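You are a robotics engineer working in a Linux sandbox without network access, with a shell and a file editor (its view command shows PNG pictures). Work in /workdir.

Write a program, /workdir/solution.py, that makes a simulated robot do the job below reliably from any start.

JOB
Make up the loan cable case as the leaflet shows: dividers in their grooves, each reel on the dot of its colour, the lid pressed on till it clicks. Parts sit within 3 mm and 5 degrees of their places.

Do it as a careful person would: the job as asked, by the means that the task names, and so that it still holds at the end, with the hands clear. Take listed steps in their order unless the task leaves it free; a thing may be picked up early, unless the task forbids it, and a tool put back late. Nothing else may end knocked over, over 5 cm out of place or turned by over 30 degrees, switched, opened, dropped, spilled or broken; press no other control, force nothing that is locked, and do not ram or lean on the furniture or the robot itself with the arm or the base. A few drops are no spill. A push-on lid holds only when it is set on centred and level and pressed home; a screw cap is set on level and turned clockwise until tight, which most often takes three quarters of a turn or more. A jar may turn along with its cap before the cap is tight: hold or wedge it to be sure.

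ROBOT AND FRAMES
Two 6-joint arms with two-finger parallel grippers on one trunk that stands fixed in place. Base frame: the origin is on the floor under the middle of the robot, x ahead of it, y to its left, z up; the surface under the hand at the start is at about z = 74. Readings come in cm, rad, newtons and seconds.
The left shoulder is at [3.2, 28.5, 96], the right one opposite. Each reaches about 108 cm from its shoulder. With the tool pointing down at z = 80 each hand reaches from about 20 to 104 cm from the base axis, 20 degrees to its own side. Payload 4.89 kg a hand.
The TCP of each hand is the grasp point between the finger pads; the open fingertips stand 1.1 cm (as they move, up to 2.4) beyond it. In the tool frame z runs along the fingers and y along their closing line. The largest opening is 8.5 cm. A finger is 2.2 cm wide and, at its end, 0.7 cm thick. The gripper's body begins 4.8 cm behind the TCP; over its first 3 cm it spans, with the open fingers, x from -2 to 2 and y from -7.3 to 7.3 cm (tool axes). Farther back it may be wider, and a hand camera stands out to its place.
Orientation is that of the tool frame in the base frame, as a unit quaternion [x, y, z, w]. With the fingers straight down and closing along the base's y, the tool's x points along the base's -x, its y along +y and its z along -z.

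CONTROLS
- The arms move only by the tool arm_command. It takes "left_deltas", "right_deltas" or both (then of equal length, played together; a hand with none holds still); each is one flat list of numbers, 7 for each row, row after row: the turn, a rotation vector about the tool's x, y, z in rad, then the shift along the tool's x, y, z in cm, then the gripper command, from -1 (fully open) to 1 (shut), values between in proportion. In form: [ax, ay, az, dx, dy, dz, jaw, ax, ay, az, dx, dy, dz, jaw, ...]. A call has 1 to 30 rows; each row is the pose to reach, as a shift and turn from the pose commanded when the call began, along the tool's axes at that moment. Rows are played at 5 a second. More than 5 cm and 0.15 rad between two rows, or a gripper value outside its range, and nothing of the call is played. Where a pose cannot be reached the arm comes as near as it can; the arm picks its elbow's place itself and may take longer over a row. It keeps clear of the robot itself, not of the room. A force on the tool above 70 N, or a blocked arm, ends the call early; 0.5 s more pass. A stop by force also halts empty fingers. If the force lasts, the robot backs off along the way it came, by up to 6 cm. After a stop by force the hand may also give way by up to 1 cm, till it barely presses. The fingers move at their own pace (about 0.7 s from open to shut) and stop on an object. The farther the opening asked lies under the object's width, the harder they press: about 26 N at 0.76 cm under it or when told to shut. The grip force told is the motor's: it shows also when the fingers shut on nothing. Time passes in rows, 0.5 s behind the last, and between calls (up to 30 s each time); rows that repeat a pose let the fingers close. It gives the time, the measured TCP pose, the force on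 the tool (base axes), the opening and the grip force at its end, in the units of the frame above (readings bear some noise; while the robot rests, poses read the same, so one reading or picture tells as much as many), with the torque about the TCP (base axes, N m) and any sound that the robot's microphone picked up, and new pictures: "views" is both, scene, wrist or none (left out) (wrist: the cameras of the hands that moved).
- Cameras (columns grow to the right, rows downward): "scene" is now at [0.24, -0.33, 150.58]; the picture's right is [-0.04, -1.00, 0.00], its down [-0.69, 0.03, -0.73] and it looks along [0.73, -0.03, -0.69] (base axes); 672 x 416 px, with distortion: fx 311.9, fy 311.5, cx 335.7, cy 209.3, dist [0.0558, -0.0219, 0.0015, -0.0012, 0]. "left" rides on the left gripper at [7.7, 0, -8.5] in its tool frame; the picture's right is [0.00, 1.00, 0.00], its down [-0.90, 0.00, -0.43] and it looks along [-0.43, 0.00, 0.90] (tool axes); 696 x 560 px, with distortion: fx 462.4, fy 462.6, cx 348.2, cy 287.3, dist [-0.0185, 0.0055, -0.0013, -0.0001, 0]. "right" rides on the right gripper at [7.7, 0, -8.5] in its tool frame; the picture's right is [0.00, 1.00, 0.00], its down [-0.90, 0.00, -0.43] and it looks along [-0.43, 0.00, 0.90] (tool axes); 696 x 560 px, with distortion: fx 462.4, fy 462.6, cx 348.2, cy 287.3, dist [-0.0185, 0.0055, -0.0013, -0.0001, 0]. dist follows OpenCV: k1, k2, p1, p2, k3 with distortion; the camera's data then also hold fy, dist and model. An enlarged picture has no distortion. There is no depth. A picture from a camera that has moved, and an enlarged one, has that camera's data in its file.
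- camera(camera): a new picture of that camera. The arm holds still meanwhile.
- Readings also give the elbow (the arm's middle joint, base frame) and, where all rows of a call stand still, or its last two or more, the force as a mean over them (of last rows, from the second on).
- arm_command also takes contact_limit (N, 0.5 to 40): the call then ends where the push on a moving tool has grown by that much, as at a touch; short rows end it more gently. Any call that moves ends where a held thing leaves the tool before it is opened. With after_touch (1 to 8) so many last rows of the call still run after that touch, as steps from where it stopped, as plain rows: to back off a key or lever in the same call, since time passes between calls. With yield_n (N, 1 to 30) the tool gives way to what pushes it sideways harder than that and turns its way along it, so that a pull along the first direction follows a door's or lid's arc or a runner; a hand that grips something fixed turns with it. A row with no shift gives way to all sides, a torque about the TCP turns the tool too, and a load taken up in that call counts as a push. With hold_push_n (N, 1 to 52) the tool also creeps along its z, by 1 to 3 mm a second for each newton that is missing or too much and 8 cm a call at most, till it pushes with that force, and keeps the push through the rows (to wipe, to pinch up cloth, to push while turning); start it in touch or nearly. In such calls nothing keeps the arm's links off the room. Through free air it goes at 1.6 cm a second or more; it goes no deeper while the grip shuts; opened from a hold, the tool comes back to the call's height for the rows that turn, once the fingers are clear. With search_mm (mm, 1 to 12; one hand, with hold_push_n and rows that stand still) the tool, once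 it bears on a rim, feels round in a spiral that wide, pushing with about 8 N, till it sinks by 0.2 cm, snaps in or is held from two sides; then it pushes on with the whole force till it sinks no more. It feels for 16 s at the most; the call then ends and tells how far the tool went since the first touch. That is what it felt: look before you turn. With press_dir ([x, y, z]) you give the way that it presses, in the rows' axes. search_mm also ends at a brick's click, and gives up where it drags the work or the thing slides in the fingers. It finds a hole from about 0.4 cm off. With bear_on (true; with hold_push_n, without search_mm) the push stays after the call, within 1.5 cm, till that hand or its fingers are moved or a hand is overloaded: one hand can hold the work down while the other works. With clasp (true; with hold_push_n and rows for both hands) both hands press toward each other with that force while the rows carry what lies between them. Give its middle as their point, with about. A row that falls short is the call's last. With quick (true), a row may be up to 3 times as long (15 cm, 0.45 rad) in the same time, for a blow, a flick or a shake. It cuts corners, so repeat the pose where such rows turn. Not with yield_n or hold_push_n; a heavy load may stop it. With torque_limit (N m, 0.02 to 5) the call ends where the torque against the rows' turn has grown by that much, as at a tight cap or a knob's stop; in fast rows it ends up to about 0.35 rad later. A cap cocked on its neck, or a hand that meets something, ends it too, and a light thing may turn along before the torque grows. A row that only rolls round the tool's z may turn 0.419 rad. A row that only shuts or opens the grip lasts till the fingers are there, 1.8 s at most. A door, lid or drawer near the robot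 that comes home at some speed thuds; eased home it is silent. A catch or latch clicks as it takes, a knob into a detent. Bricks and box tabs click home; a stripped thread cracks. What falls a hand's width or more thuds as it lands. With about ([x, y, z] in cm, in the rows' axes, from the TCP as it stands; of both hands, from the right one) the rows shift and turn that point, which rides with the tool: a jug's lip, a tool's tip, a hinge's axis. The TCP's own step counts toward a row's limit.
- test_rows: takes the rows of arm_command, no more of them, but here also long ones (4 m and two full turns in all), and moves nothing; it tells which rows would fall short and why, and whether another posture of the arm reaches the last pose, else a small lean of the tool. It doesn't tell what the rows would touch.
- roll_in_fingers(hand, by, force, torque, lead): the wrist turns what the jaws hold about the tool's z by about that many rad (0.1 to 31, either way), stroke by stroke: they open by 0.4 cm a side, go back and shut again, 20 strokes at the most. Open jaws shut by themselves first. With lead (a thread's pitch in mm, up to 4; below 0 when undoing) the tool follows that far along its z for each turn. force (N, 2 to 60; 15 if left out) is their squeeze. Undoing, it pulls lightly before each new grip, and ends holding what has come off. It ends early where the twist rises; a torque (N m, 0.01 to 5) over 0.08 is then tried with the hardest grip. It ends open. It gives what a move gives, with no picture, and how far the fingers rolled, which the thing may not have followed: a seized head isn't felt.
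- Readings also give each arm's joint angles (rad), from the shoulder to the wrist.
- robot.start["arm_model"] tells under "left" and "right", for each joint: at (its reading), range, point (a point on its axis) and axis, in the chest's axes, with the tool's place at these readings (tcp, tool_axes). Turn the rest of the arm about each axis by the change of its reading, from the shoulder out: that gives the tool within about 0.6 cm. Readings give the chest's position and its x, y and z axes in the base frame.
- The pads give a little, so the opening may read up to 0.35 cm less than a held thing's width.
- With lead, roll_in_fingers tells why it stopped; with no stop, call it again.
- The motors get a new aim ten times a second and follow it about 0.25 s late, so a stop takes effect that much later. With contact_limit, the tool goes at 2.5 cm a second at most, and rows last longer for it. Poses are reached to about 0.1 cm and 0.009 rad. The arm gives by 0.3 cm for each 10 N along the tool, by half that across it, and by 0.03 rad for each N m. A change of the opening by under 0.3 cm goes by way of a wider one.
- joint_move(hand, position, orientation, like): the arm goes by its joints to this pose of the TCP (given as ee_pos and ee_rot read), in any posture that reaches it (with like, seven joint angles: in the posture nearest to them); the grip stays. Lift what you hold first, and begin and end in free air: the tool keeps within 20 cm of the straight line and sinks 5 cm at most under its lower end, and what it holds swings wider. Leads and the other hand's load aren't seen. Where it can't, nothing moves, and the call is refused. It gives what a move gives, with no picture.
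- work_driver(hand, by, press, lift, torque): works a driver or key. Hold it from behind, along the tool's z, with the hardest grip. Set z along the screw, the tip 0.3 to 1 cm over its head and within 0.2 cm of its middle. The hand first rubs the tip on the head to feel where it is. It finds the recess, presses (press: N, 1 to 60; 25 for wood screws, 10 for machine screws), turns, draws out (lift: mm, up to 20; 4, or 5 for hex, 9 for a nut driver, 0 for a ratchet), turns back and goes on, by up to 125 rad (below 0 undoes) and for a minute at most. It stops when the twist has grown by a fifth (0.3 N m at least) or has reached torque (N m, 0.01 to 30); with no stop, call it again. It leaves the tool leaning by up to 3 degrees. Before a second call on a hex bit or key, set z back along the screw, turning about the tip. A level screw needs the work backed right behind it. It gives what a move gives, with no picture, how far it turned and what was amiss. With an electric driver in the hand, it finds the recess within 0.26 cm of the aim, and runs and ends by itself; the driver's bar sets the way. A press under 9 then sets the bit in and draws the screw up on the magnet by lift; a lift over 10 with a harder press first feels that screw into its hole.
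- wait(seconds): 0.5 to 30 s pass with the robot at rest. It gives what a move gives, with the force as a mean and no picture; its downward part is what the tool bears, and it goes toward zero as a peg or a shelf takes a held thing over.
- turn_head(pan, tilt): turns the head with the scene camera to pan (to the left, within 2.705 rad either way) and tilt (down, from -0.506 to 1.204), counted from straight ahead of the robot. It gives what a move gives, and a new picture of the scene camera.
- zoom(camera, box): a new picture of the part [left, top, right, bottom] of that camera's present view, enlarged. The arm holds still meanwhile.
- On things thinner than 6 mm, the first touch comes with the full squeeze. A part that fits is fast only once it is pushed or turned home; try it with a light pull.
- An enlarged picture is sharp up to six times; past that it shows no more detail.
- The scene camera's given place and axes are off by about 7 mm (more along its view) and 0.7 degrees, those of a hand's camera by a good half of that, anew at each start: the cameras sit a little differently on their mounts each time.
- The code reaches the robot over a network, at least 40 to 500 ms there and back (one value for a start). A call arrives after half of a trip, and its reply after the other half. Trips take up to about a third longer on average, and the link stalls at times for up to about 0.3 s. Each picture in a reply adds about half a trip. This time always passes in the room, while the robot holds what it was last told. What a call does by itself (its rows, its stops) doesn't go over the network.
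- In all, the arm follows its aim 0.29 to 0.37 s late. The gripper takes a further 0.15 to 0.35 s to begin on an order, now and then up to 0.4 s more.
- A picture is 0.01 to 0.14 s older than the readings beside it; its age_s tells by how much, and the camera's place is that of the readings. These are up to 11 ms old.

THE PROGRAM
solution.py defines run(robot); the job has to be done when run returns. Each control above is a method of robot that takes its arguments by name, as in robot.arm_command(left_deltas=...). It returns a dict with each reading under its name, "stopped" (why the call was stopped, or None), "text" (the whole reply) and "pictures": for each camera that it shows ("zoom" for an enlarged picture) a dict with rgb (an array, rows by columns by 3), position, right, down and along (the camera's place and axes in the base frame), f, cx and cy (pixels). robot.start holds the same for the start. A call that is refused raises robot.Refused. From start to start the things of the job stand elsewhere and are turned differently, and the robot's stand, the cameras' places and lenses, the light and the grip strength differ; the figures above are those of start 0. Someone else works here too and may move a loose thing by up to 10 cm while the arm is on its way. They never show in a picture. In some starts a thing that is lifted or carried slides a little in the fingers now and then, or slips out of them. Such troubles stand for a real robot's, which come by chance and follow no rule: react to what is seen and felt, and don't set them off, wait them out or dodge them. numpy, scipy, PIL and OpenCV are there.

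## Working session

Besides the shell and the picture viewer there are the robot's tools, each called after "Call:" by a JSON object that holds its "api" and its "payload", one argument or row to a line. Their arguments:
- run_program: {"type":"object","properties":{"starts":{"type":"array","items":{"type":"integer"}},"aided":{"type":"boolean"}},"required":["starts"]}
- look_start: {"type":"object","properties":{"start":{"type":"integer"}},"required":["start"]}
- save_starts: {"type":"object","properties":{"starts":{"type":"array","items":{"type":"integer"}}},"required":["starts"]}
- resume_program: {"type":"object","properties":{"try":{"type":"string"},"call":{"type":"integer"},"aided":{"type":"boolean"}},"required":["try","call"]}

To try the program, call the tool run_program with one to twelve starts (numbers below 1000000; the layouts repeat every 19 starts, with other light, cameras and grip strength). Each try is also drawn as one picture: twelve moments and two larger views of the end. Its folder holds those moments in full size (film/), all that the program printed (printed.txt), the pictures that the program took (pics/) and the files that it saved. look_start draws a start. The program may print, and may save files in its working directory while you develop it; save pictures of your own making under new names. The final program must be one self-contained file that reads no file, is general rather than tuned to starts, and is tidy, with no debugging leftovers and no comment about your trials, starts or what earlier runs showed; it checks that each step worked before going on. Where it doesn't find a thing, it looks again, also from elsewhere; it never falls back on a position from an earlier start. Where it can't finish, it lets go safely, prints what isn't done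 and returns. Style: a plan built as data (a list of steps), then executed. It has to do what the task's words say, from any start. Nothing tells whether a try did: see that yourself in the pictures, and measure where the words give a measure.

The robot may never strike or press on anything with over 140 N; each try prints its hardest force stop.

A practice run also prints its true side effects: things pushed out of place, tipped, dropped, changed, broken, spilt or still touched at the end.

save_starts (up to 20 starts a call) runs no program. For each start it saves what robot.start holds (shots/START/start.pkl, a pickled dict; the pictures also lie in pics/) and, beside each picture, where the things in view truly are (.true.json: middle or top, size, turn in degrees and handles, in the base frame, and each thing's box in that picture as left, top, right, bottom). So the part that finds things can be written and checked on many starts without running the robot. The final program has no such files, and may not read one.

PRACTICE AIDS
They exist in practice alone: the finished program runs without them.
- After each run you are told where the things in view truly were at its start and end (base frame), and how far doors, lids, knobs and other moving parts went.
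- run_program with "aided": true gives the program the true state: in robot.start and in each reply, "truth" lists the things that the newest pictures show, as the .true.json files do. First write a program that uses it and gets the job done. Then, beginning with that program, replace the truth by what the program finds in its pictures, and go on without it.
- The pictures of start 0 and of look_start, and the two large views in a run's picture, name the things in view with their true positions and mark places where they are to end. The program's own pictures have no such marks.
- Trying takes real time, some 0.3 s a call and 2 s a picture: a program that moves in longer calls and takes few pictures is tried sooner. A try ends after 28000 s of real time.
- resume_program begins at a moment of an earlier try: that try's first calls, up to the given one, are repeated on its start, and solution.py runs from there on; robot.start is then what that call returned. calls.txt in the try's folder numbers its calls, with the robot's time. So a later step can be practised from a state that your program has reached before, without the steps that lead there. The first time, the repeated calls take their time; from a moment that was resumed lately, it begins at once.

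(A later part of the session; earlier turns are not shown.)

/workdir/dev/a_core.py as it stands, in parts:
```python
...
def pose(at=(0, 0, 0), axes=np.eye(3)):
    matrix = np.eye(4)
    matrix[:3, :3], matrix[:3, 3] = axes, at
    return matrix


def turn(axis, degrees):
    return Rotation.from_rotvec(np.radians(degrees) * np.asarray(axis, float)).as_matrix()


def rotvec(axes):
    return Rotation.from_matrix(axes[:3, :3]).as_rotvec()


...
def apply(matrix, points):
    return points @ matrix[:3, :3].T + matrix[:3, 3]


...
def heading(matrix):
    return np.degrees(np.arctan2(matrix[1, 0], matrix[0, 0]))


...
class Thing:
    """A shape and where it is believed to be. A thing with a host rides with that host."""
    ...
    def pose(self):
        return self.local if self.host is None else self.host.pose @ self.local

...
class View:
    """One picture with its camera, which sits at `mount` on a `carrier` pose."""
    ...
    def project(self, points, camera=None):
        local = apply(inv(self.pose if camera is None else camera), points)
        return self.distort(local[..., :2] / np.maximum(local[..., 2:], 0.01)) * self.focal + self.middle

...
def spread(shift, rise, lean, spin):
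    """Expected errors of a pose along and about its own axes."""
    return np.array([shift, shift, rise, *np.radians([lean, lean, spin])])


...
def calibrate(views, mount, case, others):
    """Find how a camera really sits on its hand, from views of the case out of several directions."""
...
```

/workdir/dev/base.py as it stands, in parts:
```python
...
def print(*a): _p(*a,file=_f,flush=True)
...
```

View /workdir/pics/m.png

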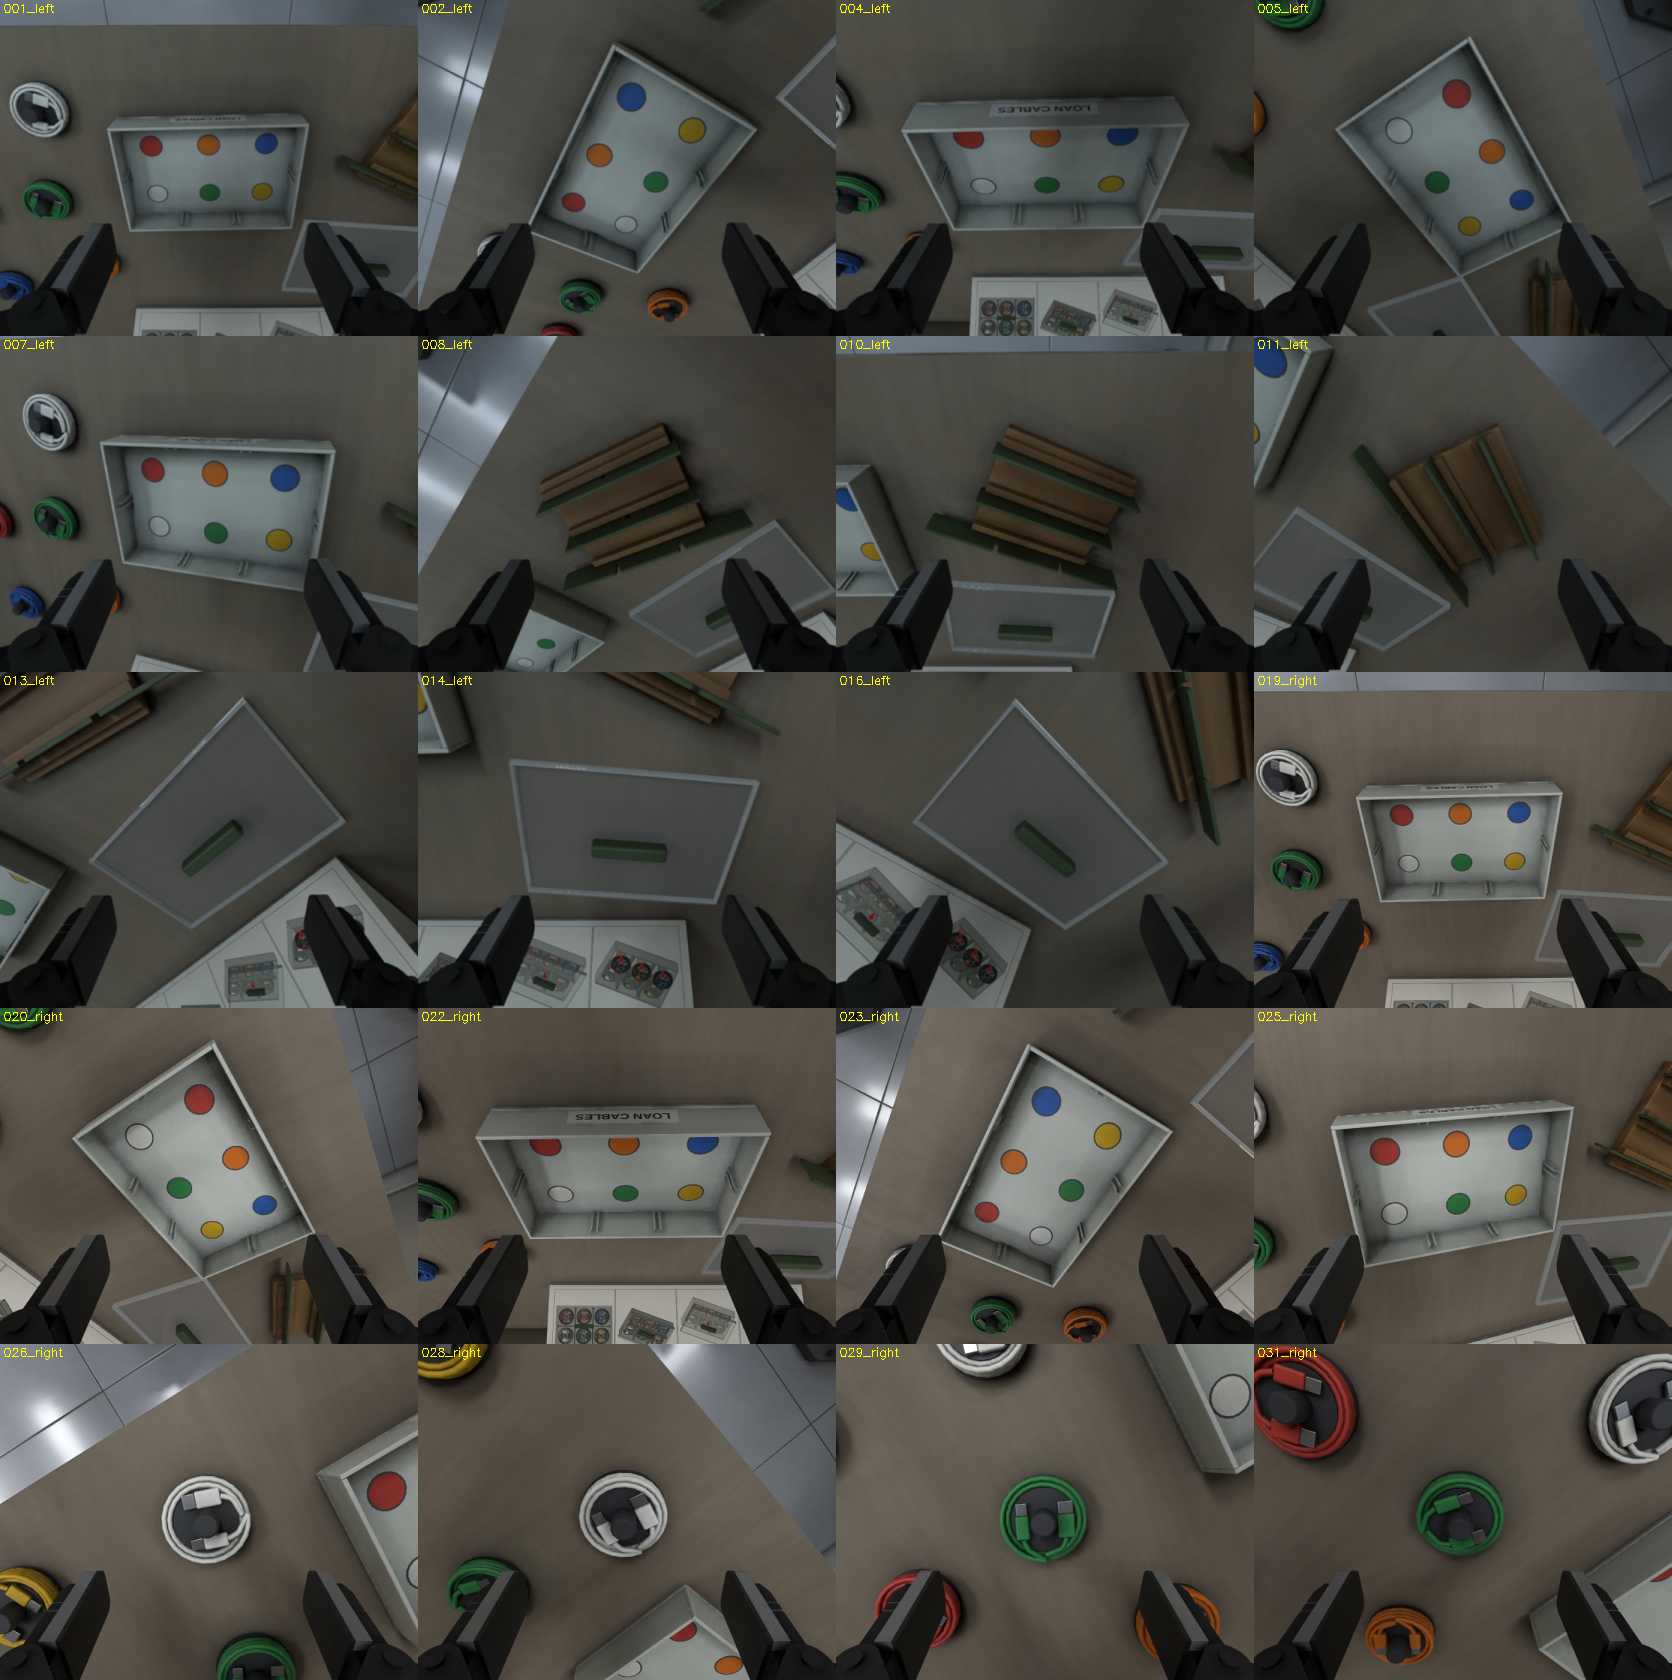

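View /workdir/start0/pics/000_scene.png

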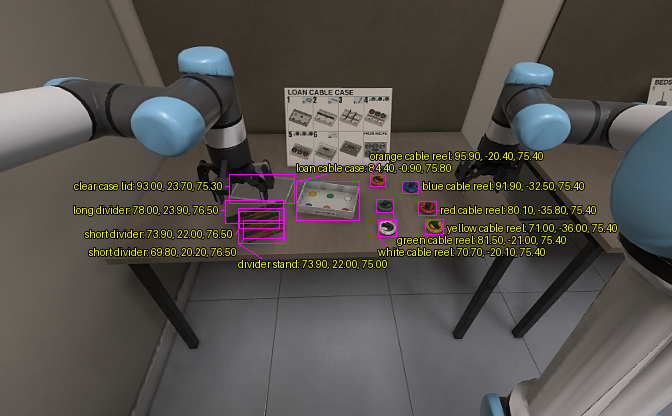

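```bash
cd /workdir && cat > dev/tl.py <<'EOF'
# test library for offline work
import sys,pickle,time,json
import numpy as np, cv2
np.set_printoptions(precision=3,suppress=True,linewidth=200)
def load(*parts):
    g={}
    exec(compile('\n'.join(open(f'/workdir/dev/{p}.py').read() for p in parts),'sol','exec'),g)
    return g
def save(n,im): cv2.imwrite('/workdir/pics/'+n+'.png',np.ascontiguousarray(np.clip(im,0,255).astype(np.uint8)[...,::-1]) if im.ndim==3 else im)
def grid(ims,cols):
    ims=list(ims)
    while len(ims)%cols: ims.append(ims[0]*0)
    return np.vstack([np.hstack(ims[i:i+cols]) for i in range(0,len(ims),cols)])
EOF
cat > dev/t_cal.py <<'EOF'
from tl import *
globals().update(load('a_core'))
MOUNT=pose((7.69,0,-8.45),Rotation.from_euler('xyz',(-25.5,0,90),degrees=True).as_matrix())
def ee(r,h): return pose(r[h+'_ee_pos'],Rotation.from_quat(r[h+'_ee_rot']).as_matrix())
out={}
for s in (9,10,11,13):
    log=pickle.load(open(f'/workdir/runs/007_start{s}/log.pkl','rb'))
    T={t['name']:t for t in log[0]['truth']}
    if s==9: print(T['loan cable case'],T['white cable reel'],T['clear case lid'],T['divider stand'],sep='\n')
    t=T['loan cable case']
    for h in ('left','right'):
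      for mode in ('ee','cam'):
        rs=[r for r in log[1:] if r['tag']=='cal' and h in r['pictures']]
        def car(r):
            if mode=='ee': return ee(r,h)
            p=r['pictures'][h]; return pose(p['position'],Rotation.from_matrix(np.array([p['right'],p['down'],p['along']]).T).as_matrix())@inv(MOUNT)
        t0=time.time()
        views=[View(r['pictures'][h],car(r),MOUNT,opening=r[h+'_gripper_width']) for r in rs]
        case=Thing('case',CASE,pose((*t['centre'][:2],TABLE),turn(Z,t['yaw'])))
        m,sup=calibrate(views,MOUNT,case,[])
        d=inv(MOUNT)@m
        print(s,h,mode,'mount',d[:3,3],np.degrees(rotvec(d)),'sup %.2f'%sup,'case',case.pose[:3,3]-(*t['centre'][:2],74),'%.2f'%heading(case.pose),t['yaw'],'%.1fs'%(time.time()-t0))
        out[s,h,mode]=m
        if mode=='ee':
            for v in views:
                c=Thing('case',CASE,case.pose); f=fit([c],[v],[],spread(1,.02,.05,5),(.2,.12))
                print('      ',c.pose[:3,3]-case.pose[:3,3],'%.2f'%(heading(c.pose)-heading(case.pose)),'%.2f %d'%f[:2])
pickle.dump(out,open('/workdir/dev/mounts.pkl','wb'))
EOF
cd dev && python t_cal.py
```

```text
{'name': 'loan cable case', 'centre': [77.0, -0.5, 75.8], 'size': [20.2, 13.6, 3.6], 'yaw': -89.0, 'tilt': 0, 'foot_top_z': [74.0, 77.6]}
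{'name': 'white cable reel', 'centre': [69.4, -18.5, 75.4], 'size': [5.8, 5.8, 2.9], 'yaw': 71.0, 'tilt': 0, 'foot_top_z': [74.0, 76.9]}
{'name': 'clear case lid', 'centre': [93.1, 22.3, 75.3], 'size': [20.9, 14.3, 2.6], 'yaw': -95.0, 'tilt': 0, 'foot_top_z': [74.0, 76.6]}
{'name': 'divider stand', 'centre': [74.4, 25.2, 75.0], 'size': [12.0, 12.0, 2.0], 'yaw': -114.0, 'tilt': 0, 'foot_top_z': [74.0, 76.0]}
9 left ee mount [-0.004 -0.09  -0.472] [ 0.214 -0.209  0.212] sup 0.99 case [ 0.011 -0.005 -0.038] -88.69 -89.0 0.4s
       [ 0.001 -0.02  -0.004] -0.01 1.00 597
       [ 0.004  0.    -0.002] 0.06 1.00 596
       [ 0.005 -0.01   0.01 ] 0.01 0.98 543
       [ 0.006 -0.001  0.007] -0.08 0.99 592
       [-0.007  0.025 -0.021] 0.04 1.00 577
9 left cam mount [ 0.034 -0.103 -0.465] [ 0.197 -0.245  0.17 ] sup 0.99 case [-0.039 -0.029 -0.025] -88.72 -89.0 0.4s
9 right ee mount [ 0.044 -0.339  0.018] [-0.449  0.274  0.031] sup 0.99 case [ 0.027 -0.021 -0.085] -88.80 -89.0 0.4s
       [-0.023 -0.003 -0.004] -0.01 1.00 599
       [-0.004  0.003  0.003] -0.01 1.00 605
       [-0.007 -0.006 -0.004] -0.01 0.98 549
       [-0.003  0.005  0.002] 0.03 1.00 607
       [ 0.031 -0.002  0.003] -0.03 1.00 595
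9 right cam mount [ 0.01  -0.294 -0.086] [-0.476  0.396  0.026] sup 1.00 case [-0.094 -0.046 -0.004] -88.78 -89.0 0.4s
10 left ee mount [ 0.189 -0.188  0.752] [-0.065  0.014 -0.127] sup 0.99 case [ 0.026 -0.007 -0.002] -79.44 -79.0 0.4s
       [ 0.024 -0.005 -0.003] 0.06 1.00 602
       [-0.009  0.004 -0.003] 0.03 1.00 612
       [ 0.003 -0.     0.003] 0.01 1.00 566
       [-0.011 -0.012  0.005] -0.00 0.96 592
       [ 0.004  0.009 -0.009] -0.06 1.00 590
10 left cam mount [ 0.162 -0.249  0.787] [-0.158  0.033 -0.152] sup 0.99 case [ 0.021  0.044 -0.005] -79.46 -79.0 0.4s
10 right ee mount [0.209 0.217 0.159] [ 0.493 -0.106 -0.647] sup 1.00 case [ 0.033 -0.027 -0.025] -79.02 -79.0 0.4s
       [ 0.019 -0.    -0.007] -0.01 1.00 600
       [-0.006  0.     0.001] 0.10 1.00 604
       [ 0.003  0.006 -0.004] -0.01 1.00 557
       [-0.003  0.004  0.002] -0.06 1.00 616
       [-0.005 -0.01   0.   ] -0.00 1.00 616
10 right cam mount [0.366 0.208 0.147] [ 0.472 -0.409 -0.385] sup 1.00 case [-0.009  0.123 -0.081] -79.41 -79.0 0.4s
11 left ee mount [-0.082 -0.109  0.141] [ 0.016  0.272 -0.445] sup 0.99 case [-0.05  -0.04   0.002] -121.97 -122.0 0.4s
       [ 0.009  0.006 -0.01 ] 0.02 1.00 598
       [ 0.008 -0.006  0.01 ] -0.01 0.99 608
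       [-0.019  0.013  0.008] 0.09 0.97 564
       [0.015 0.009 0.003] -0.03 1.00 616
       [-0.021 -0.016 -0.006] -0.02 1.00 611
11 left cam mount [-0.053 -0.129  0.147] [ 0.009  0.271 -0.429] sup 0.99 case [-0.132 -0.015  0.019] -121.99 -122.0 0.4s
11 right ee mount [ 0.391  0.28  -0.312] [-0.314  0.444 -0.047] sup 1.00 case [-0.057 -0.035  0.035] -121.92 -122.0 0.3s
       [ 0.005  0.001 -0.009] -0.01 1.00 598
       [ 0.001  0.    -0.012] 0.05 1.00 608
       [-0.008  0.006  0.02 ] -0.01 1.00 581
       [-0.005 -0.003 -0.001] -0.04 1.00 608
11 right cam mount [ 0.424  0.201 -0.281] [-0.427  0.41   0.098] sup 1.00 case [-0.206 -0.005 -0.059] -122.09 -122.0 0.3s
13 left ee mount [-0.445 -0.187  0.455] [-0.265  0.447 -0.458] sup 1.00 case [-0.023 -0.054 -0.009] -94.55 -95.0 0.3s
       [ 0.023 -0.015 -0.003] -0.02 1.00 600
       [-0.001  0.006  0.005] 0.03 1.00 602
       [-0.01  -0.001  0.011] 0.04 0.99 557
       [-0.007  0.005 -0.021] -0.07 1.00 613
13 left cam mount [-0.496 -0.295  0.487] [-0.398  0.565 -0.529] sup 1.00 case [ 0.004 -0.02  -0.012] -94.47 -95.0 0.3s
13 right ee mount [-0.261  0.153  0.168] [ 0.13  -0.259 -0.23 ] sup 1.00 case [-0.012 -0.051 -0.05 ] -94.61 -95.0 0.4s
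       [0.008 0.013 0.008] -0.05 1.00 600
       [-0.002 -0.008 -0.003] -0.00 1.00 611
       [-0.006  0.015  0.008] 0.06 0.99 552
       [-0.005 -0.001 -0.007] -0.04 1.00 597
       [ 0.005 -0.014 -0.011] 0.02 1.00 580
13 right cam mount [-0.379  0.166  0.135] [ 0.08   0.005 -0.489] sup 1.00 case [ 0.07   0.018 -0.061] -94.29 -95.0 0.4s
```

```bash
cd /workdir/dev && cat >> tl.py <<'EOF'
def ortho(view,P,w,h,res):
    u,v=np.meshgrid(np.arange(-w/2,w/2+1e-6,res),np.arange(h/2,-h/2-1e-6,-res))
    pts=np.stack([u,v,0*u],-1).reshape(-1,3)@P[:3,:3].T+P[:3,3]
    uv=view.project(pts).reshape(u.shape+(2,)).astype(np.float32)
    return cv2.remap(view.rgb,uv[...,0],uv[...,1],cv2.INTER_CUBIC)
def ticks(im,w,h,res,step=1):
    im=np.clip(im,0,255).astype(np.uint8).copy()
    for x in np.arange(-np.floor(w/2),w/2,step):
        for y in np.arange(-np.floor(h/2),h/2,step):
            cv2.circle(im,(int(round((x+w/2)/res)),int(round((h/2-y)/res))),1,(255,0,255) if x or y else (0,255,255),-1)
    return im
EOF
cat > t_reel.py <<'EOF'
from tl import *
globals().update(load('a_core'))
def ee(r,h): return pose(r[h+'_ee_pos'],Rotation.from_quat(r[h+'_ee_rot']).as_matrix())
M=pickle.load(open('mounts.pkl','rb'))
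ims=[]
s=9
log=pickle.load(open(f'/workdir/runs/007_start{s}/log.pkl','rb'))
for r in log[1:]:
    if 'reel' not in r['tag']: continue
    h='right'; v=View(r['pictures'][h],ee(r,h),M[s,h,'ee'],opening=8.5)
    t=[t for t in r['truth'] if t['name']==r['tag']][0]
    P=pose((*t['centre'][:2],74+1.6),turn(Z,t['yaw']))
    ims.append(ticks(ortho(v,P,7,7,.0175)*1.4,7,7,.0175))
    print(r['tag'],apply(inv(P),v.pose[:3,3]))
save('r',grid(ims,4))
EOF
python t_reel.py
```

```text
white cable reel [ 0.787  3.546 17.171]
white cable reel [-7.132  3.626 15.786]
green cable reel [-3.662  0.31  17.347]
green cable reel [-2.669 -7.603 15.852]
yellow cable reel [ 2.093 -2.942 17.51 ]
yellow cable reel [ 7.438  3.136 15.772]
red cable reel [-3.179 -1.936 17.207]
red cable reel [ 2.4   -7.656 15.822]
orange cable reel [ 2.151 -7.741 15.917]
orange cable reel [ 8.001  0.108 15.831]
blue cable reel [ 9.103  3.364 14.852]
blue cable reel [-0.988  9.653 14.863]
```

View /workdir/pics/r.png

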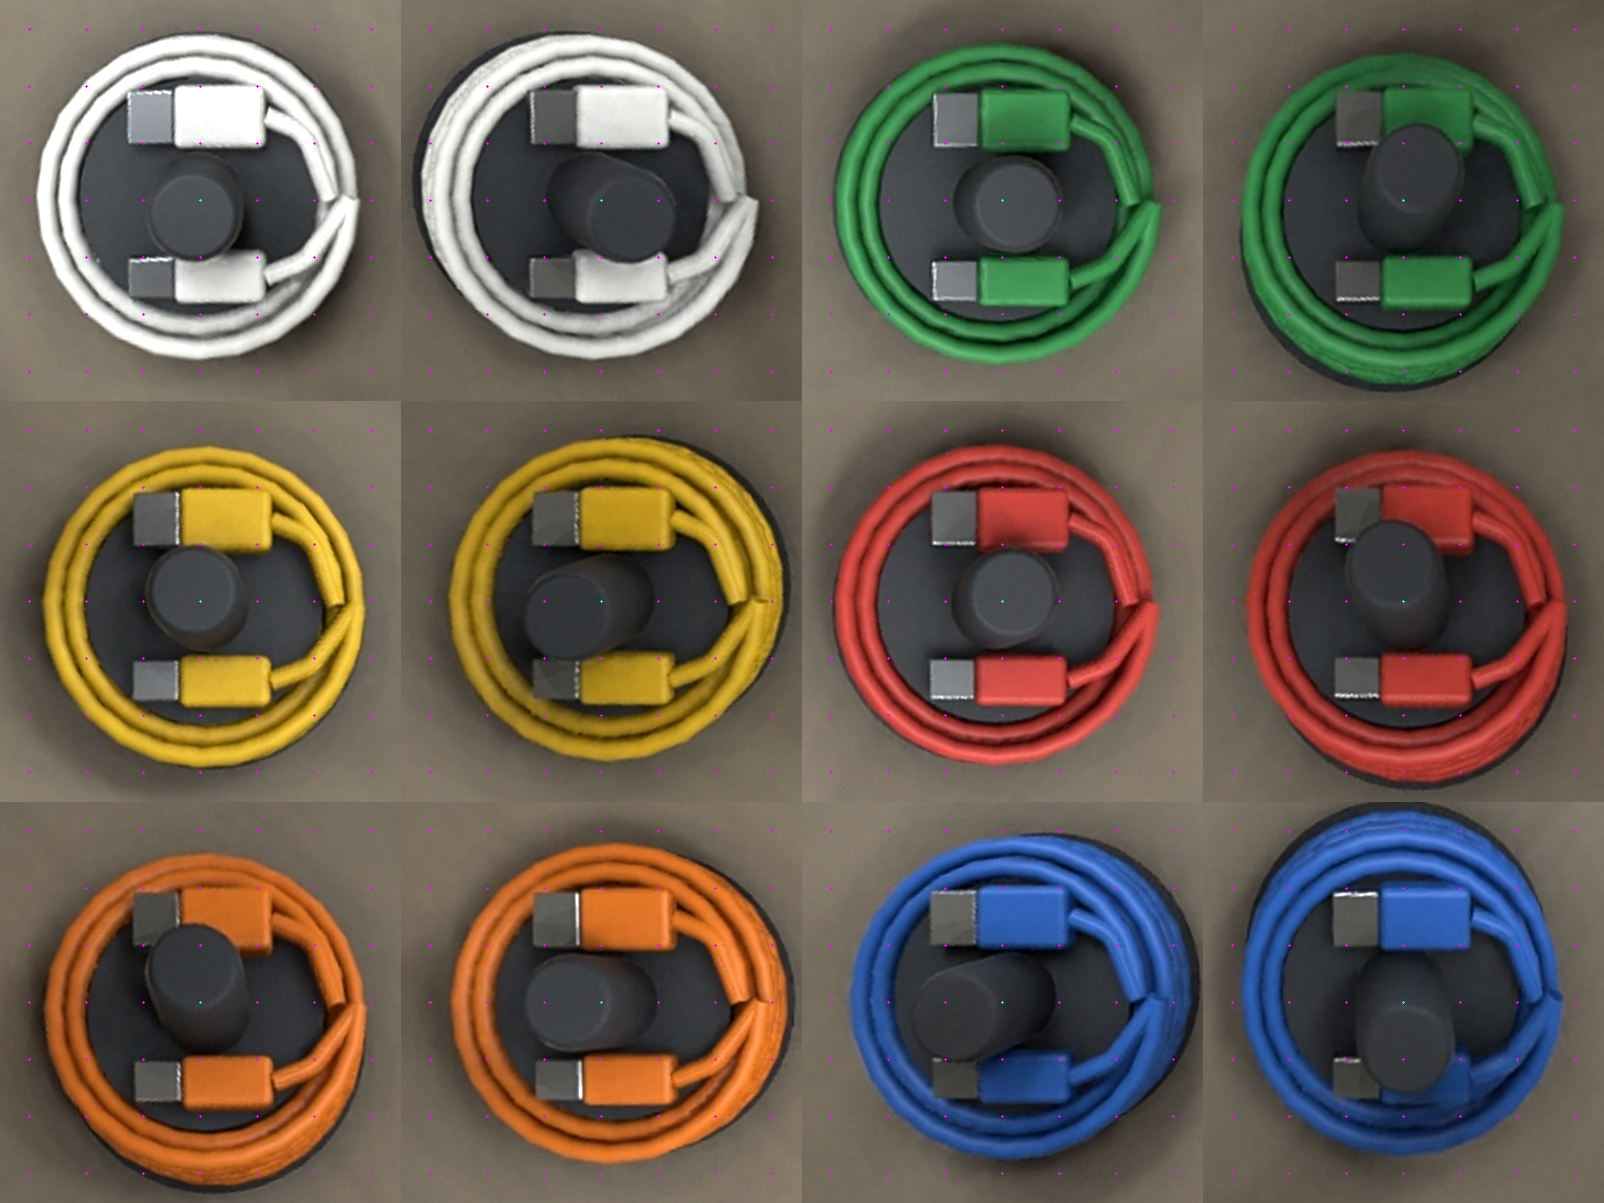

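```bash
cd /workdir/dev && cat > t_lid.py <<'EOF'
from tl import *
globals().update(load('a_core'))
def ee(r,h): return pose(r[h+'_ee_pos'],Rotation.from_quat(r[h+'_ee_rot']).as_matrix())
M=pickle.load(open('mounts.pkl','rb'))
ims=[]
s=13
log=pickle.load(open(f'/workdir/runs/007_start{s}/log.pkl','rb'))
for name,z in (('clear case lid',.95),('divider stand',2.0)):
  for r in log[1:]:
    if r['tag']!=name: continue
    h='left'; v=View(r['pictures'][h],ee(r,h),M[s,h,'ee'],opening=8.5)
    t=[t for t in r['truth'] if t['name']==r['tag']][0]
    P=pose((*t['centre'][:2],74+z),turn(Z,t['yaw']))
    im=ortho(v,P,23,16.5,.03); im=im*130/np.median(im)
    ims.append(ticks(im,23,16.5,.03))
    print(r['tag'],apply(inv(P),v.pose[:3,3]))
print([t for t in log[0]['truth'] if 'divider' in t['name']])
save('r',grid([ims[i] for i in (0,3,1,4,2,5)],2))
EOF
python t_lid.py
```

```text
clear case lid [ -9.588 -10.621  21.725]
clear case lid [  1.858 -14.143  21.551]
clear case lid [10.407 -9.533 21.493]
divider stand [ -7.213 -12.462  20.149]
divider stand [  4.744 -13.405  20.084]
divider stand [12.231 -7.251 20.14 ]
[{'name': 'long divider', 'centre': [77.3, 23.3, 76.5], 'size': [19.5, 0.3, 2.6], 'yaw': -108.0, 'tilt': 0, 'foot_top_z': [75.2, 77.8]}, {'name': 'short divider', 'centre': [68.8, 26.1, 76.5], 'size': [12.9, 0.3, 2.6], 'yaw': -108.0, 'tilt': 0, 'foot_top_z': [75.2, 77.8]}, {'name': 'short divider', 'centre': [73.1, 24.7, 76.5], 'size': [12.9, 0.3, 2.6], 'yaw': -108.0, 'tilt': 0, 'foot_top_z': [75.2, 77.8]}, {'name': 'divider stand', 'centre': [73.1, 24.7, 75.0], 'size': [12.0, 12.0, 2.0], 'yaw': -108.0, 'tilt': 0, 'foot_top_z': [74.0, 76.0]}]
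```

View /workdir/pics/r.png

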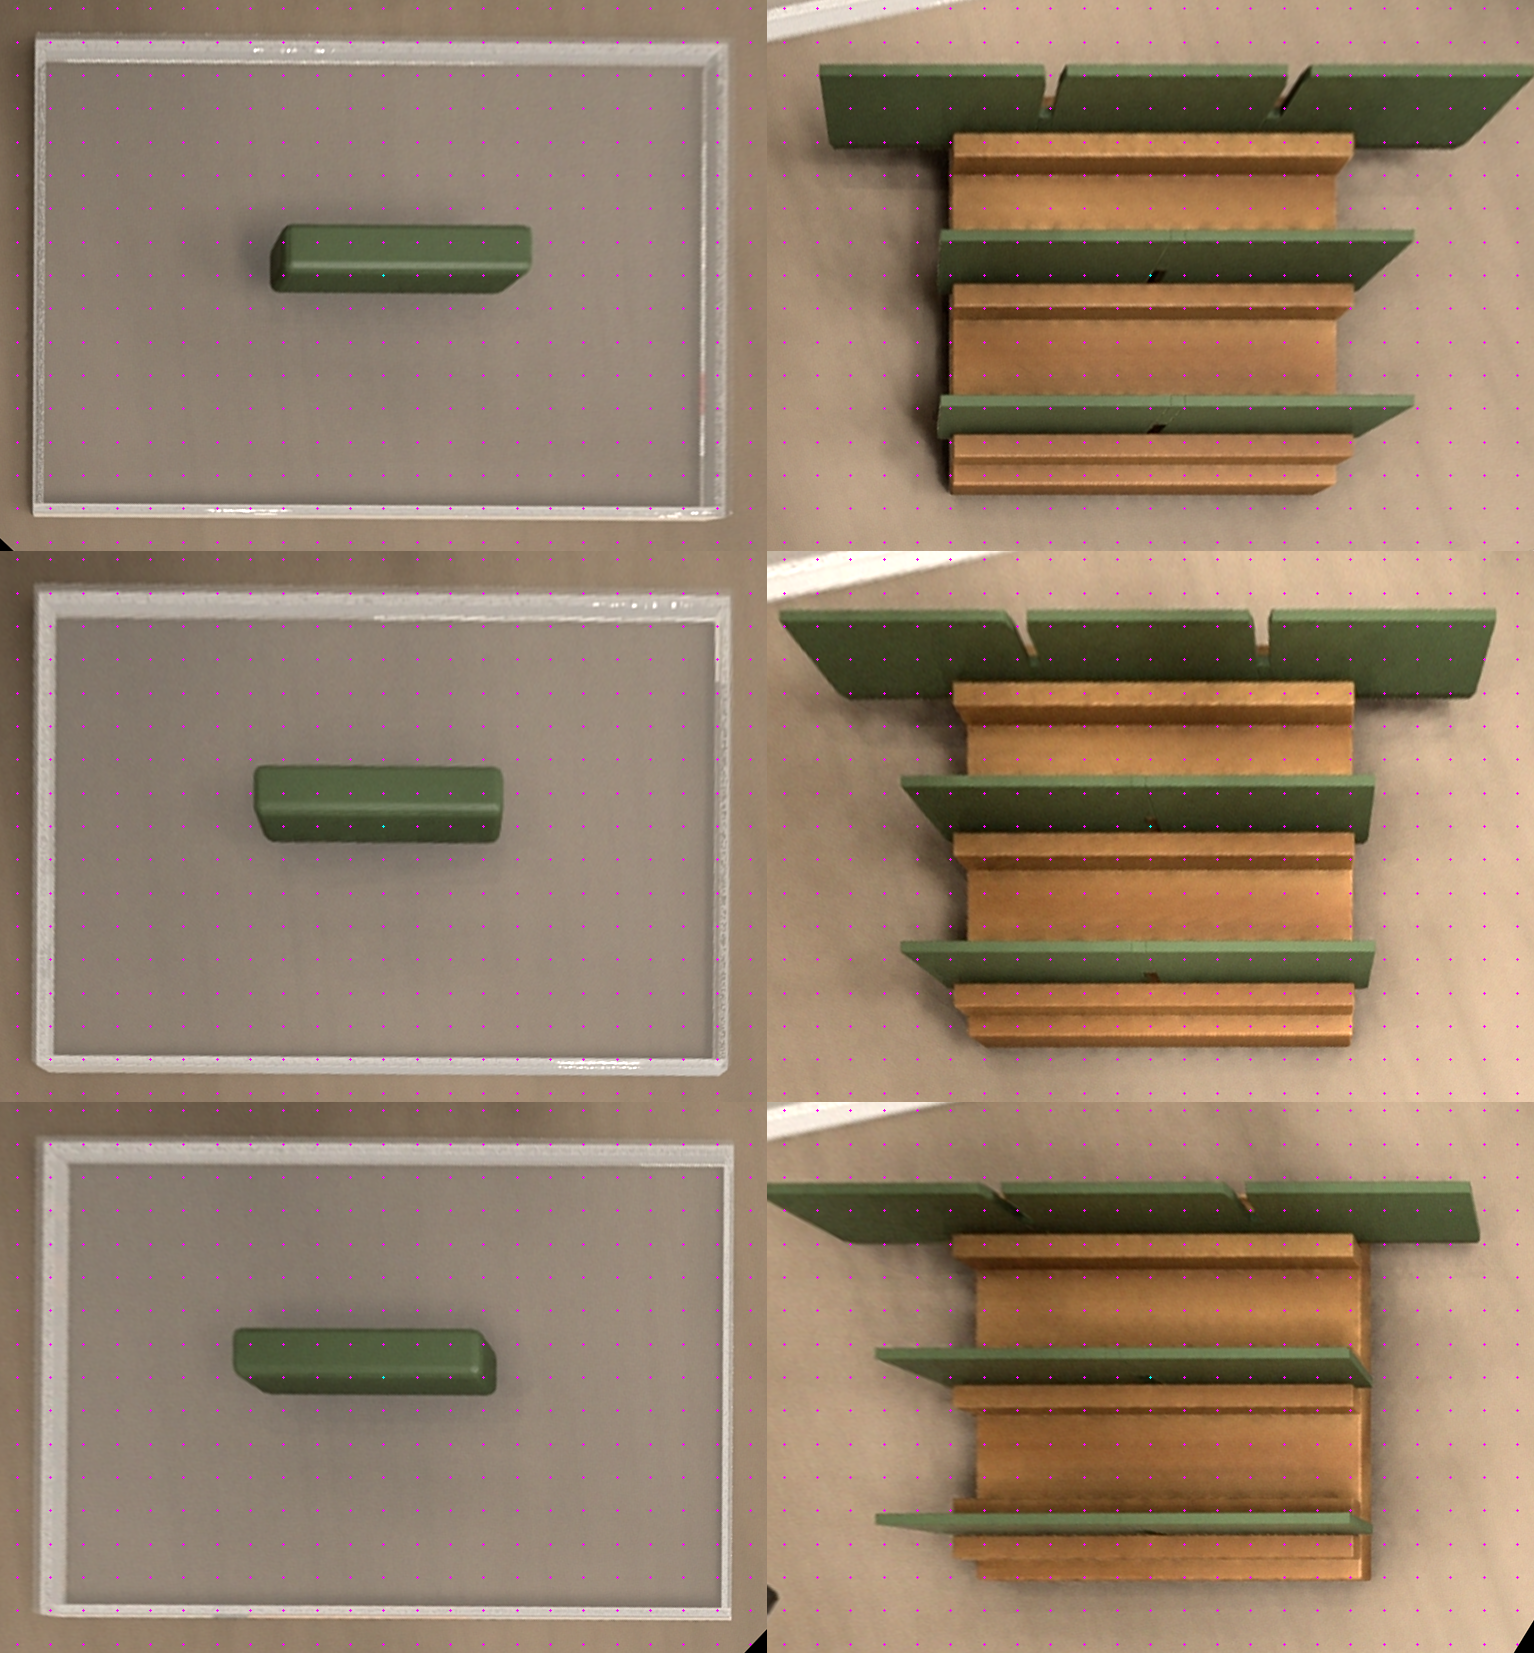

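```bash
cd /workdir && grep -v '^REL\|^END' runs/006_start2/out.txt | cut -c1-170 | sed -n '1,48p'; echo; grep -v '^END' runs/006_start2/out.txt | cut -c1-190 | tail -36; python - <<'EOF'
import pickle
s=pickle.load(open('/workdir/shots/0/start.pkl','rb'))
print(s['arm_model']['left'])
EOF
```

```text
 3.9 l [77.65 26.   86.08] e [-0.05  0.    0.08] [-0.19 -0.13 -0.02] F [-0.7, -0.2, 0.0] w 2.4 0.1  
 5.4 l [77.63 26.09 81.99] e [-0.07  0.09 -0.01] [-0.13 -0.22  0.08] F [-0.2, -0.3, -0.2] w 2.4 0.1  
 7.6 l [77.64 25.96 78.54] e [-0.06 -0.04 -0.06] [-0.13 -0.22  0.08] F [0.4, 0.2, 0.4] w 2.4 0.1  
grip 9.8 l [77.64 25.95 78.55] e [-0.06 -0.05 -0.05] [-0.13 -0.22  0.08] F [0.0, -0.4, 0.3] w 0.28 22.7  
lift 11.5 l [77.69 26.   81.99] e [-0.01  0.   -0.01] [-0.13 -0.22  0.08] F [-0.2, 0.6, -0.3] w 0.28 22.4  
over 14.5 l [82.16 -0.69 82.07] e [-0.04  0.11  0.07] [-0.25  0.06 -0.24] F [0.3, 0.5, 0.4] w 0.28 23.5  
 16.2 l [82.2  -0.74 81.37] e [0.   0.06 0.07] [-0.25  0.06 -0.24] F [-0.1, 0.0, 0.0] w 0.28 22.2  
insert 20.0 l [82.18 -0.83 77.74] e [-0.02 -0.03  0.34] [-0.16 -0.01 -0.24] F [0.7, 0.5, 0.3] w 0.28 23.1 stopped in row 13 (left hand): the force on the tool changed 
 21.8 l [82.18 -0.83 77.74] e [0. 0. 0.] [-0. -0. -0.] F [0.1, 0.5, 0.4] w 2.01 0.0  
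 23.6 l [82.2  -0.75 86.01] e [0.   0.05 0.01] [-0. -0. -0.] F [-0.2, 0.3, -0.2] w 2.01 0.0  
 26.9 l [69.32 29.4  86.21] e [-0.08  0.1   0.21] [ 0.03 -0.25  0.24] F [0.7, -0.2, 0.5] w 2.4 0.1  
 28.5 l [70.1  31.14 82.14] e [-0.05 -0.01  0.14] [ 0.32 -0.06  0.14] F [1.2, 0.3, 0.1] w 2.4 0.0  
 30.6 l [70.03 31.16 78.66] e [-0.12  0.01  0.06] [0.25 0.03 0.24] F [-0.3, 0.4, -0.4] w 2.4 0.1  
grip 32.8 l [70.02 31.15 78.66] e [-0.13 -0.    0.06] [0.25 0.03 0.24] F [-0.8, -0.1, 0.0] w 0.27 22.9  
lift 34.5 l [69.98 31.16 82.07] e [-0.17  0.01  0.07] [0.25 0.03 0.24] F [0.1, -0.2, -0.4] w 0.27 23.0  
over 39.2 l [80.56 -4.31 81.95] e [-0.09 -0.01 -0.05] [-0.11 -0.01  0.29] F [0.5, 0.1, -0.6] w 0.27 22.8  
 40.9 l [80.6  -4.3  81.32] e [-0.05  0.    0.02] [-0.11 -0.01  0.18] F [-1.2, 0.0, 0.2] w 0.27 23.0  
insert 44.5 l [80.64 -4.29 77.86] e [-0.01  0.01  0.46] [-0.12  0.11  0.18] F [-0.5, -0.2, 0.4] w 0.27 22.3 stopped in row 13 (left hand): the force on the tool changed 
 46.3 l [80.64 -4.29 77.86] e [0. 0. 0.] [ 0.01 -0.11  0.  ] F [0.6, -0.3, 0.0] w 1.97 0.1  
 48.1 l [80.59 -4.29 85.92] e [-0.06  0.01 -0.08] [ 0.01 -0.11  0.  ] F [-0.5, -0.2, 0.4] w 1.97 0.1  
 52.8 l [73.34 27.59 86.08] e [-0.16 -0.01  0.08] [ 0.03 -0.25  0.3 ] F [-0.4, 0.0, -0.4] w 2.44 0.1  
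 54.3 l [74.13 29.6  81.82] e [-0.12  0.05 -0.18] [ 0.06 -0.1   0.4 ] F [0.6, 0.2, 0.4] w 2.44 0.1  
 56.5 l [74.2  29.5  78.59] e [-0.05 -0.05 -0.01] [ 0.13 -0.19  0.4 ] F [-0.5, -0.4, 0.3] w 2.44 0.0  
grip 58.5 l [74.2  29.5  78.59] e [-0.05 -0.05 -0.01] [ 0.13 -0.19 -0.02] F [-0.2, -0.6, 0.5] w 0.28 22.9  
lift 60.1 l [74.17 29.52 82.  ] e [-0.08 -0.03  0.  ] [ 0.22 -0.13 -0.02] F [-0.3, 0.3, -0.4] w 0.28 23.2  
over 65.1 l [79.52  2.22 81.95] e [-0.08 -0.06 -0.05] [ 0.03 -0.34  0.06] F [0.8, -0.5, -0.5] w 0.28 22.9  
 66.8 l [79.56  2.24 81.3 ] e [-0.04 -0.04  0.  ] [-0.09 -0.35  0.06] F [-0.6, -0.6, -0.4] w 0.28 23.1  
insert 70.6 l [79.62  2.29 77.79] e [0.02 0.01 0.39] [-0.02  0.23  0.06] F [1.0, 0.4, 0.4] w 0.28 22.7 stopped in row 13 (left hand): the force on the tool changed 
 72.4 l [79.62  2.29 77.79] e [0. 0. 0.] [ 0. -0.  0.] F [0.5, 0.0, -0.6] w 2.0 0.1  
 74.2 l [79.49  2.24 85.95] e [-0.11 -0.04 -0.05] [ 0.36 -0.2  -0.11] F [-0.2, -0.2, 0.4] w 2.0 0.1  
 77.3 l [64.76 25.06 92.06] e [-0.24  0.06  0.06] [ 0.11 -0.46 -0.23] F [0.4, 0.0, -0.8] w 2.0 0.1  
 80.1 r [ 70.36 -20.71  84.36] e [ 0.06 -0.01  0.01] [0.   0.   0.06] F [0.3, 0.1, -0.4] w 3.24 0.0  
 81.8 r [ 70.17 -20.71  80.29] e [-0.13 -0.01 -0.06] [ 0.13 -0.1   0.06] F [0.1, 0.4, 0.8] w 3.24 0.0  
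 84.5 r [ 70.33 -20.7   78.03] e [0.03 0.   0.68] [ 0.01 -0.11  0.06] F [-0.8, 0.4, 0.2] w 3.24 0.1 stopped in row 10 (right hand): the force on the tool change 
TIP 0 75.68
 85.5 r [ 70.23 -20.71  78.13] e [-0.07 -0.01 -0.05] [0.11 0.02 0.  ] F [-0.3, 0.0, -0.7] w 3.24 0.0  
grip 87.7 r [ 70.21 -20.81  78.17] e [-0.09 -0.11 -0.01] [ 0. -0. -0.] F [-0.1, 0.3, 0.0] w 1.56 27.8  
lift 89.4 r [ 70.29 -20.77  82.58] e [-0.01 -0.07 -0.  ] [0.11 0.02 0.  ] F [-0.6, 0.1, 0.0] w 1.56 27.8  
over 91.7 r [86.43 -6.71 82.61] e [-0.    0.05  0.03] [ 0. -0. -0.] F [-0.5, -0.2, -0.6] w 1.56 27.9  
set 95.3 r [86.45 -6.79 78.57] e [ 0.02 -0.03  0.59] [ 0. -0. -0.] F [0.6, -0.3, 0.4] w 1.56 27.5 stopped in row 12 (right hand): the force on the tool change 
 97.0 r [86.45 -6.79 78.56] e [ 0.    0.   -0.01] [ 0. -0. -0.] F [-0.2, 0.4, 0.4] w 2.97 0.0  
 98.4 r [86.49 -6.74 84.26] e [0.06 0.02 0.08] [ 0. -0. -0.] F [-0.7, -1.1, 0.6] w 2.97 0.0  
 101.5 r [ 81.61 -20.42  84.32] e [ 0.01 -0.12 -0.03] [-0.01  0.11  0.06] F [-0.6, -0.1, -0.1] w 3.2 0.0  
 103.0 r [ 81.63 -20.33  80.21] e [ 0.03 -0.03 -0.14] [0.   0.   0.06] F [-0.3, -0.3, 0.5] w 3.2 0.1  
 105.6 r [ 81.55 -20.24  78.05] e [-0.05  0.06  0.7 ] [-0.01  0.11  0.06] F [0.3, -0.8, 0.1] w 3.2 0.1 stopped in row 10 (right hand): the force on the tool change 
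TIP 0 75.7
 106.6 r [ 81.54 -20.34  78.15] e [-0.06 -0.04 -0.05] [ 0.02 -0.11 -0.  ] F [-0.4, -0.1, 0.1] w 3.2 0.1  
grip 108.6 r [ 81.54 -20.33  78.16] e [-0.06 -0.03 -0.04] [ 0.02 -0.11 -0.  ] F [-1.2, 0.7, 0.2] w 1.61 27.6  

 204.7 l [90.4  25.16 84.08] e [-0.05  0.04  0.29] [ 0.25  0.07 -0.05] F [0.6, -0.1, -0.1] w 8.53 0.0  
 206.7 l [90.36 25.16 80.04] e [-0.09  0.04  0.25] [ 0.24 -0.17 -0.05] F [-0.3, -0.4, 0.1] w 7.51 0.1  
 210.2 l [90.42 25.07 76.75] e [-0.03 -0.05  0.46] [ 0.24 -0.17 -0.05] F [0.3, 0.7, 1.0] w 7.51 0.1 stopped in row 12 (left hand): the force on the tool changed 
TIP -20 74.96458402050678
 211.2 l [90.4  25.17 77.15] e [-0.05  0.05  0.  ] [-0. -0. -0.] F [-0.1, 0.0, -0.7] w 7.51 0.0  
grip 213.1 l [90.4  25.16 77.18] e [-0.05  0.04  0.03] [-0. -0. -0.] F [0.8, 0.3, 0.4] w 7.01 27.7  
REL grip clear case lid [-0.01 -0.04  2.01] -90 0 [91.1, 25.1, 75.3] [74.0, 76.6]
lift 215.0 l [90.35 25.18 81.71] e [-0.1   0.06 -0.04] [-0. -0. -0.] F [-0.1, 0.0, -0.4] w 7.01 27.5  
REL lift clear case lid [-0.05 -0.06  2.05] -90 0 [91.1, 25.1, 79.8] [78.5, 81.1]
over 218.1 l [81.25 -0.7  81.6 ] e [-0.21  0.1  -0.15] [-0.02 -0.1  -0.27] F [0.0, -0.8, -1.8] w 7.01 27.8  
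REL over clear case lid [-0.06 -0.01  2.04] -91 0 [82.0, -0.6, 79.7] [78.3, 81.1]
touch 220.7 l [81.35 -0.76 80.23] e [-0.11  0.04  1.08] [ 0.22 -0.19 -0.23] F [-0.6, -0.8, 1.2] w 7.01 27.6 stopped in row 8 (left hand): the force on the tool changed  
REL touch clear case lid [-0.05  0.04  2.08] -90 0 [82.1, -0.6, 78.3] [77.0, 79.6]
press 222.0 l [81.35 -0.76 80.22] e [0.   0.   0.14] [ 0. -0. -0.] F [0.2, 0.0, 2.5] w 7.01 26.9  
    [[77.0, 79.6]]
press 223.0 l [81.35 -0.76 80.22] e [0.   0.   0.29] [ 0. -0. -0.] F [0.0, 0.5, 5.3] w 7.01 27.2  
    [[77.0, 79.6]]
press 224.0 l [81.35 -0.77 80.21] e [ 0.   -0.01  0.43] [ 0.01 -0.13  0.01] F [-0.4, 0.4, 7.9] w 7.01 27.2  
    [[77.0, 79.6]]
press 225.0 l [81.36 -0.78 80.21] e [ 0.01 -0.02  0.58] [ 0.01 -0.13  0.01] F [-0.5, 0.8, 10.9] w 7.01 27.4  
    [[77.0, 79.6]]
press 226.0 l [81.37 -0.78 80.2 ] e [ 0.02 -0.02  0.72] [-0.01 -0.13  0.12] F [-1.0, 0.7, 12.4] w 7.01 28.2  
    [[77.0, 79.6]]
press 227.0 l [81.38 -0.79 80.2 ] e [ 0.03 -0.03  0.87] [-0.01 -0.13  0.12] F [-1.0, 1.0, 14.3] w 7.01 27.6  
    [[77.0, 79.6]]
press 228.0 l [81.39 -0.79 80.2 ] e [ 0.04 -0.03  1.02] [-0.01 -0.13  0.12] F [-1.6, 1.5, 15.1] w 7.01 27.7  
    [[77.0, 79.6]]
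press 229.0 l [81.39 -0.77 80.18] e [ 0.04 -0.01  1.15] [-0.   -0.25  0.12] F [-2.1, 2.8, 17.1] w 7.01 27.5  
    [[77.0, 79.6]]
press 230.0 l [81.35 -0.76 80.1 ] e [0.   0.   1.22] [ 0.14 -0.58  0.13] F [-2.6, 3.7, 19.7] w 7.01 27.5  ['heard: snap']
    [[76.9, 79.5]]
press 231.0 l [81.36 -0.76 80.09] e [0.01 0.   1.36] [ 0.15 -0.71  0.14] F [-6.2, 4.1, 22.4] w 7.01 27.9  
    [[76.9, 79.5]]
 233.6 l [81.36 -0.76 80.1 ] e [0.01 0.   1.37] [ 0.16 -0.82  0.14] F [0.7, 0.2, 0.2] w 7.55 0.1  
 235.4 l [81.43 -0.86 87.87] e [-0.03 -0.06  0.08] [-0.36 -0.03  0.05] F [-0.4, 0.2, -0.1] w 7.55 0.0  
 238.4 l [69.93 20.16 91.98] e [-0.07  0.16 -0.02] [-0.34  0.11 -0.11] F [-0.9, -0.1, 0.1] w 7.55 0.1  
{'at': [0.20525, 0.06283, 0.0, 1.75283, 1.81549, 1.5708, 0.20525], 'range': [[-2.96706, 2.96706], [-1.65806, 1.95477], [0.0, 0.0], [0.03491, 2.86234], [-1.15192, 4.76475], [-2.96706, 2.96706], [-3.05433, 3.05433]], 'point': [[6.0, 42.0, 0.0], [3.19, 28.49, 0.0], [3.19, 28.49, 0.0], [8.47, 40.77, 42.42], [45.7, 33.02, 32.92], [43.11, 20.58, 32.92], [52.9, 18.54, 22.92]], 'axis': [[0.0, 0.0, -1.0], [0.2039, 0.979, 0.0], [0.0, 0.0, 0.0], [0.2039, 0.979, 0.0], [-0.2039, -0.979, 0.0], [0.979, -0.2039, 0.0], [0.0, 0.0001, 1.0]], 'slides': [False, False, False, False, False, False, False], 'tcp': [52.9, 18.54, 8.71], 'tool_axes': [[-1.0, 0.0, 0.0], [0.0, 1.0, -0.0001], [0.0, -0.0001, -1.0]]}
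```

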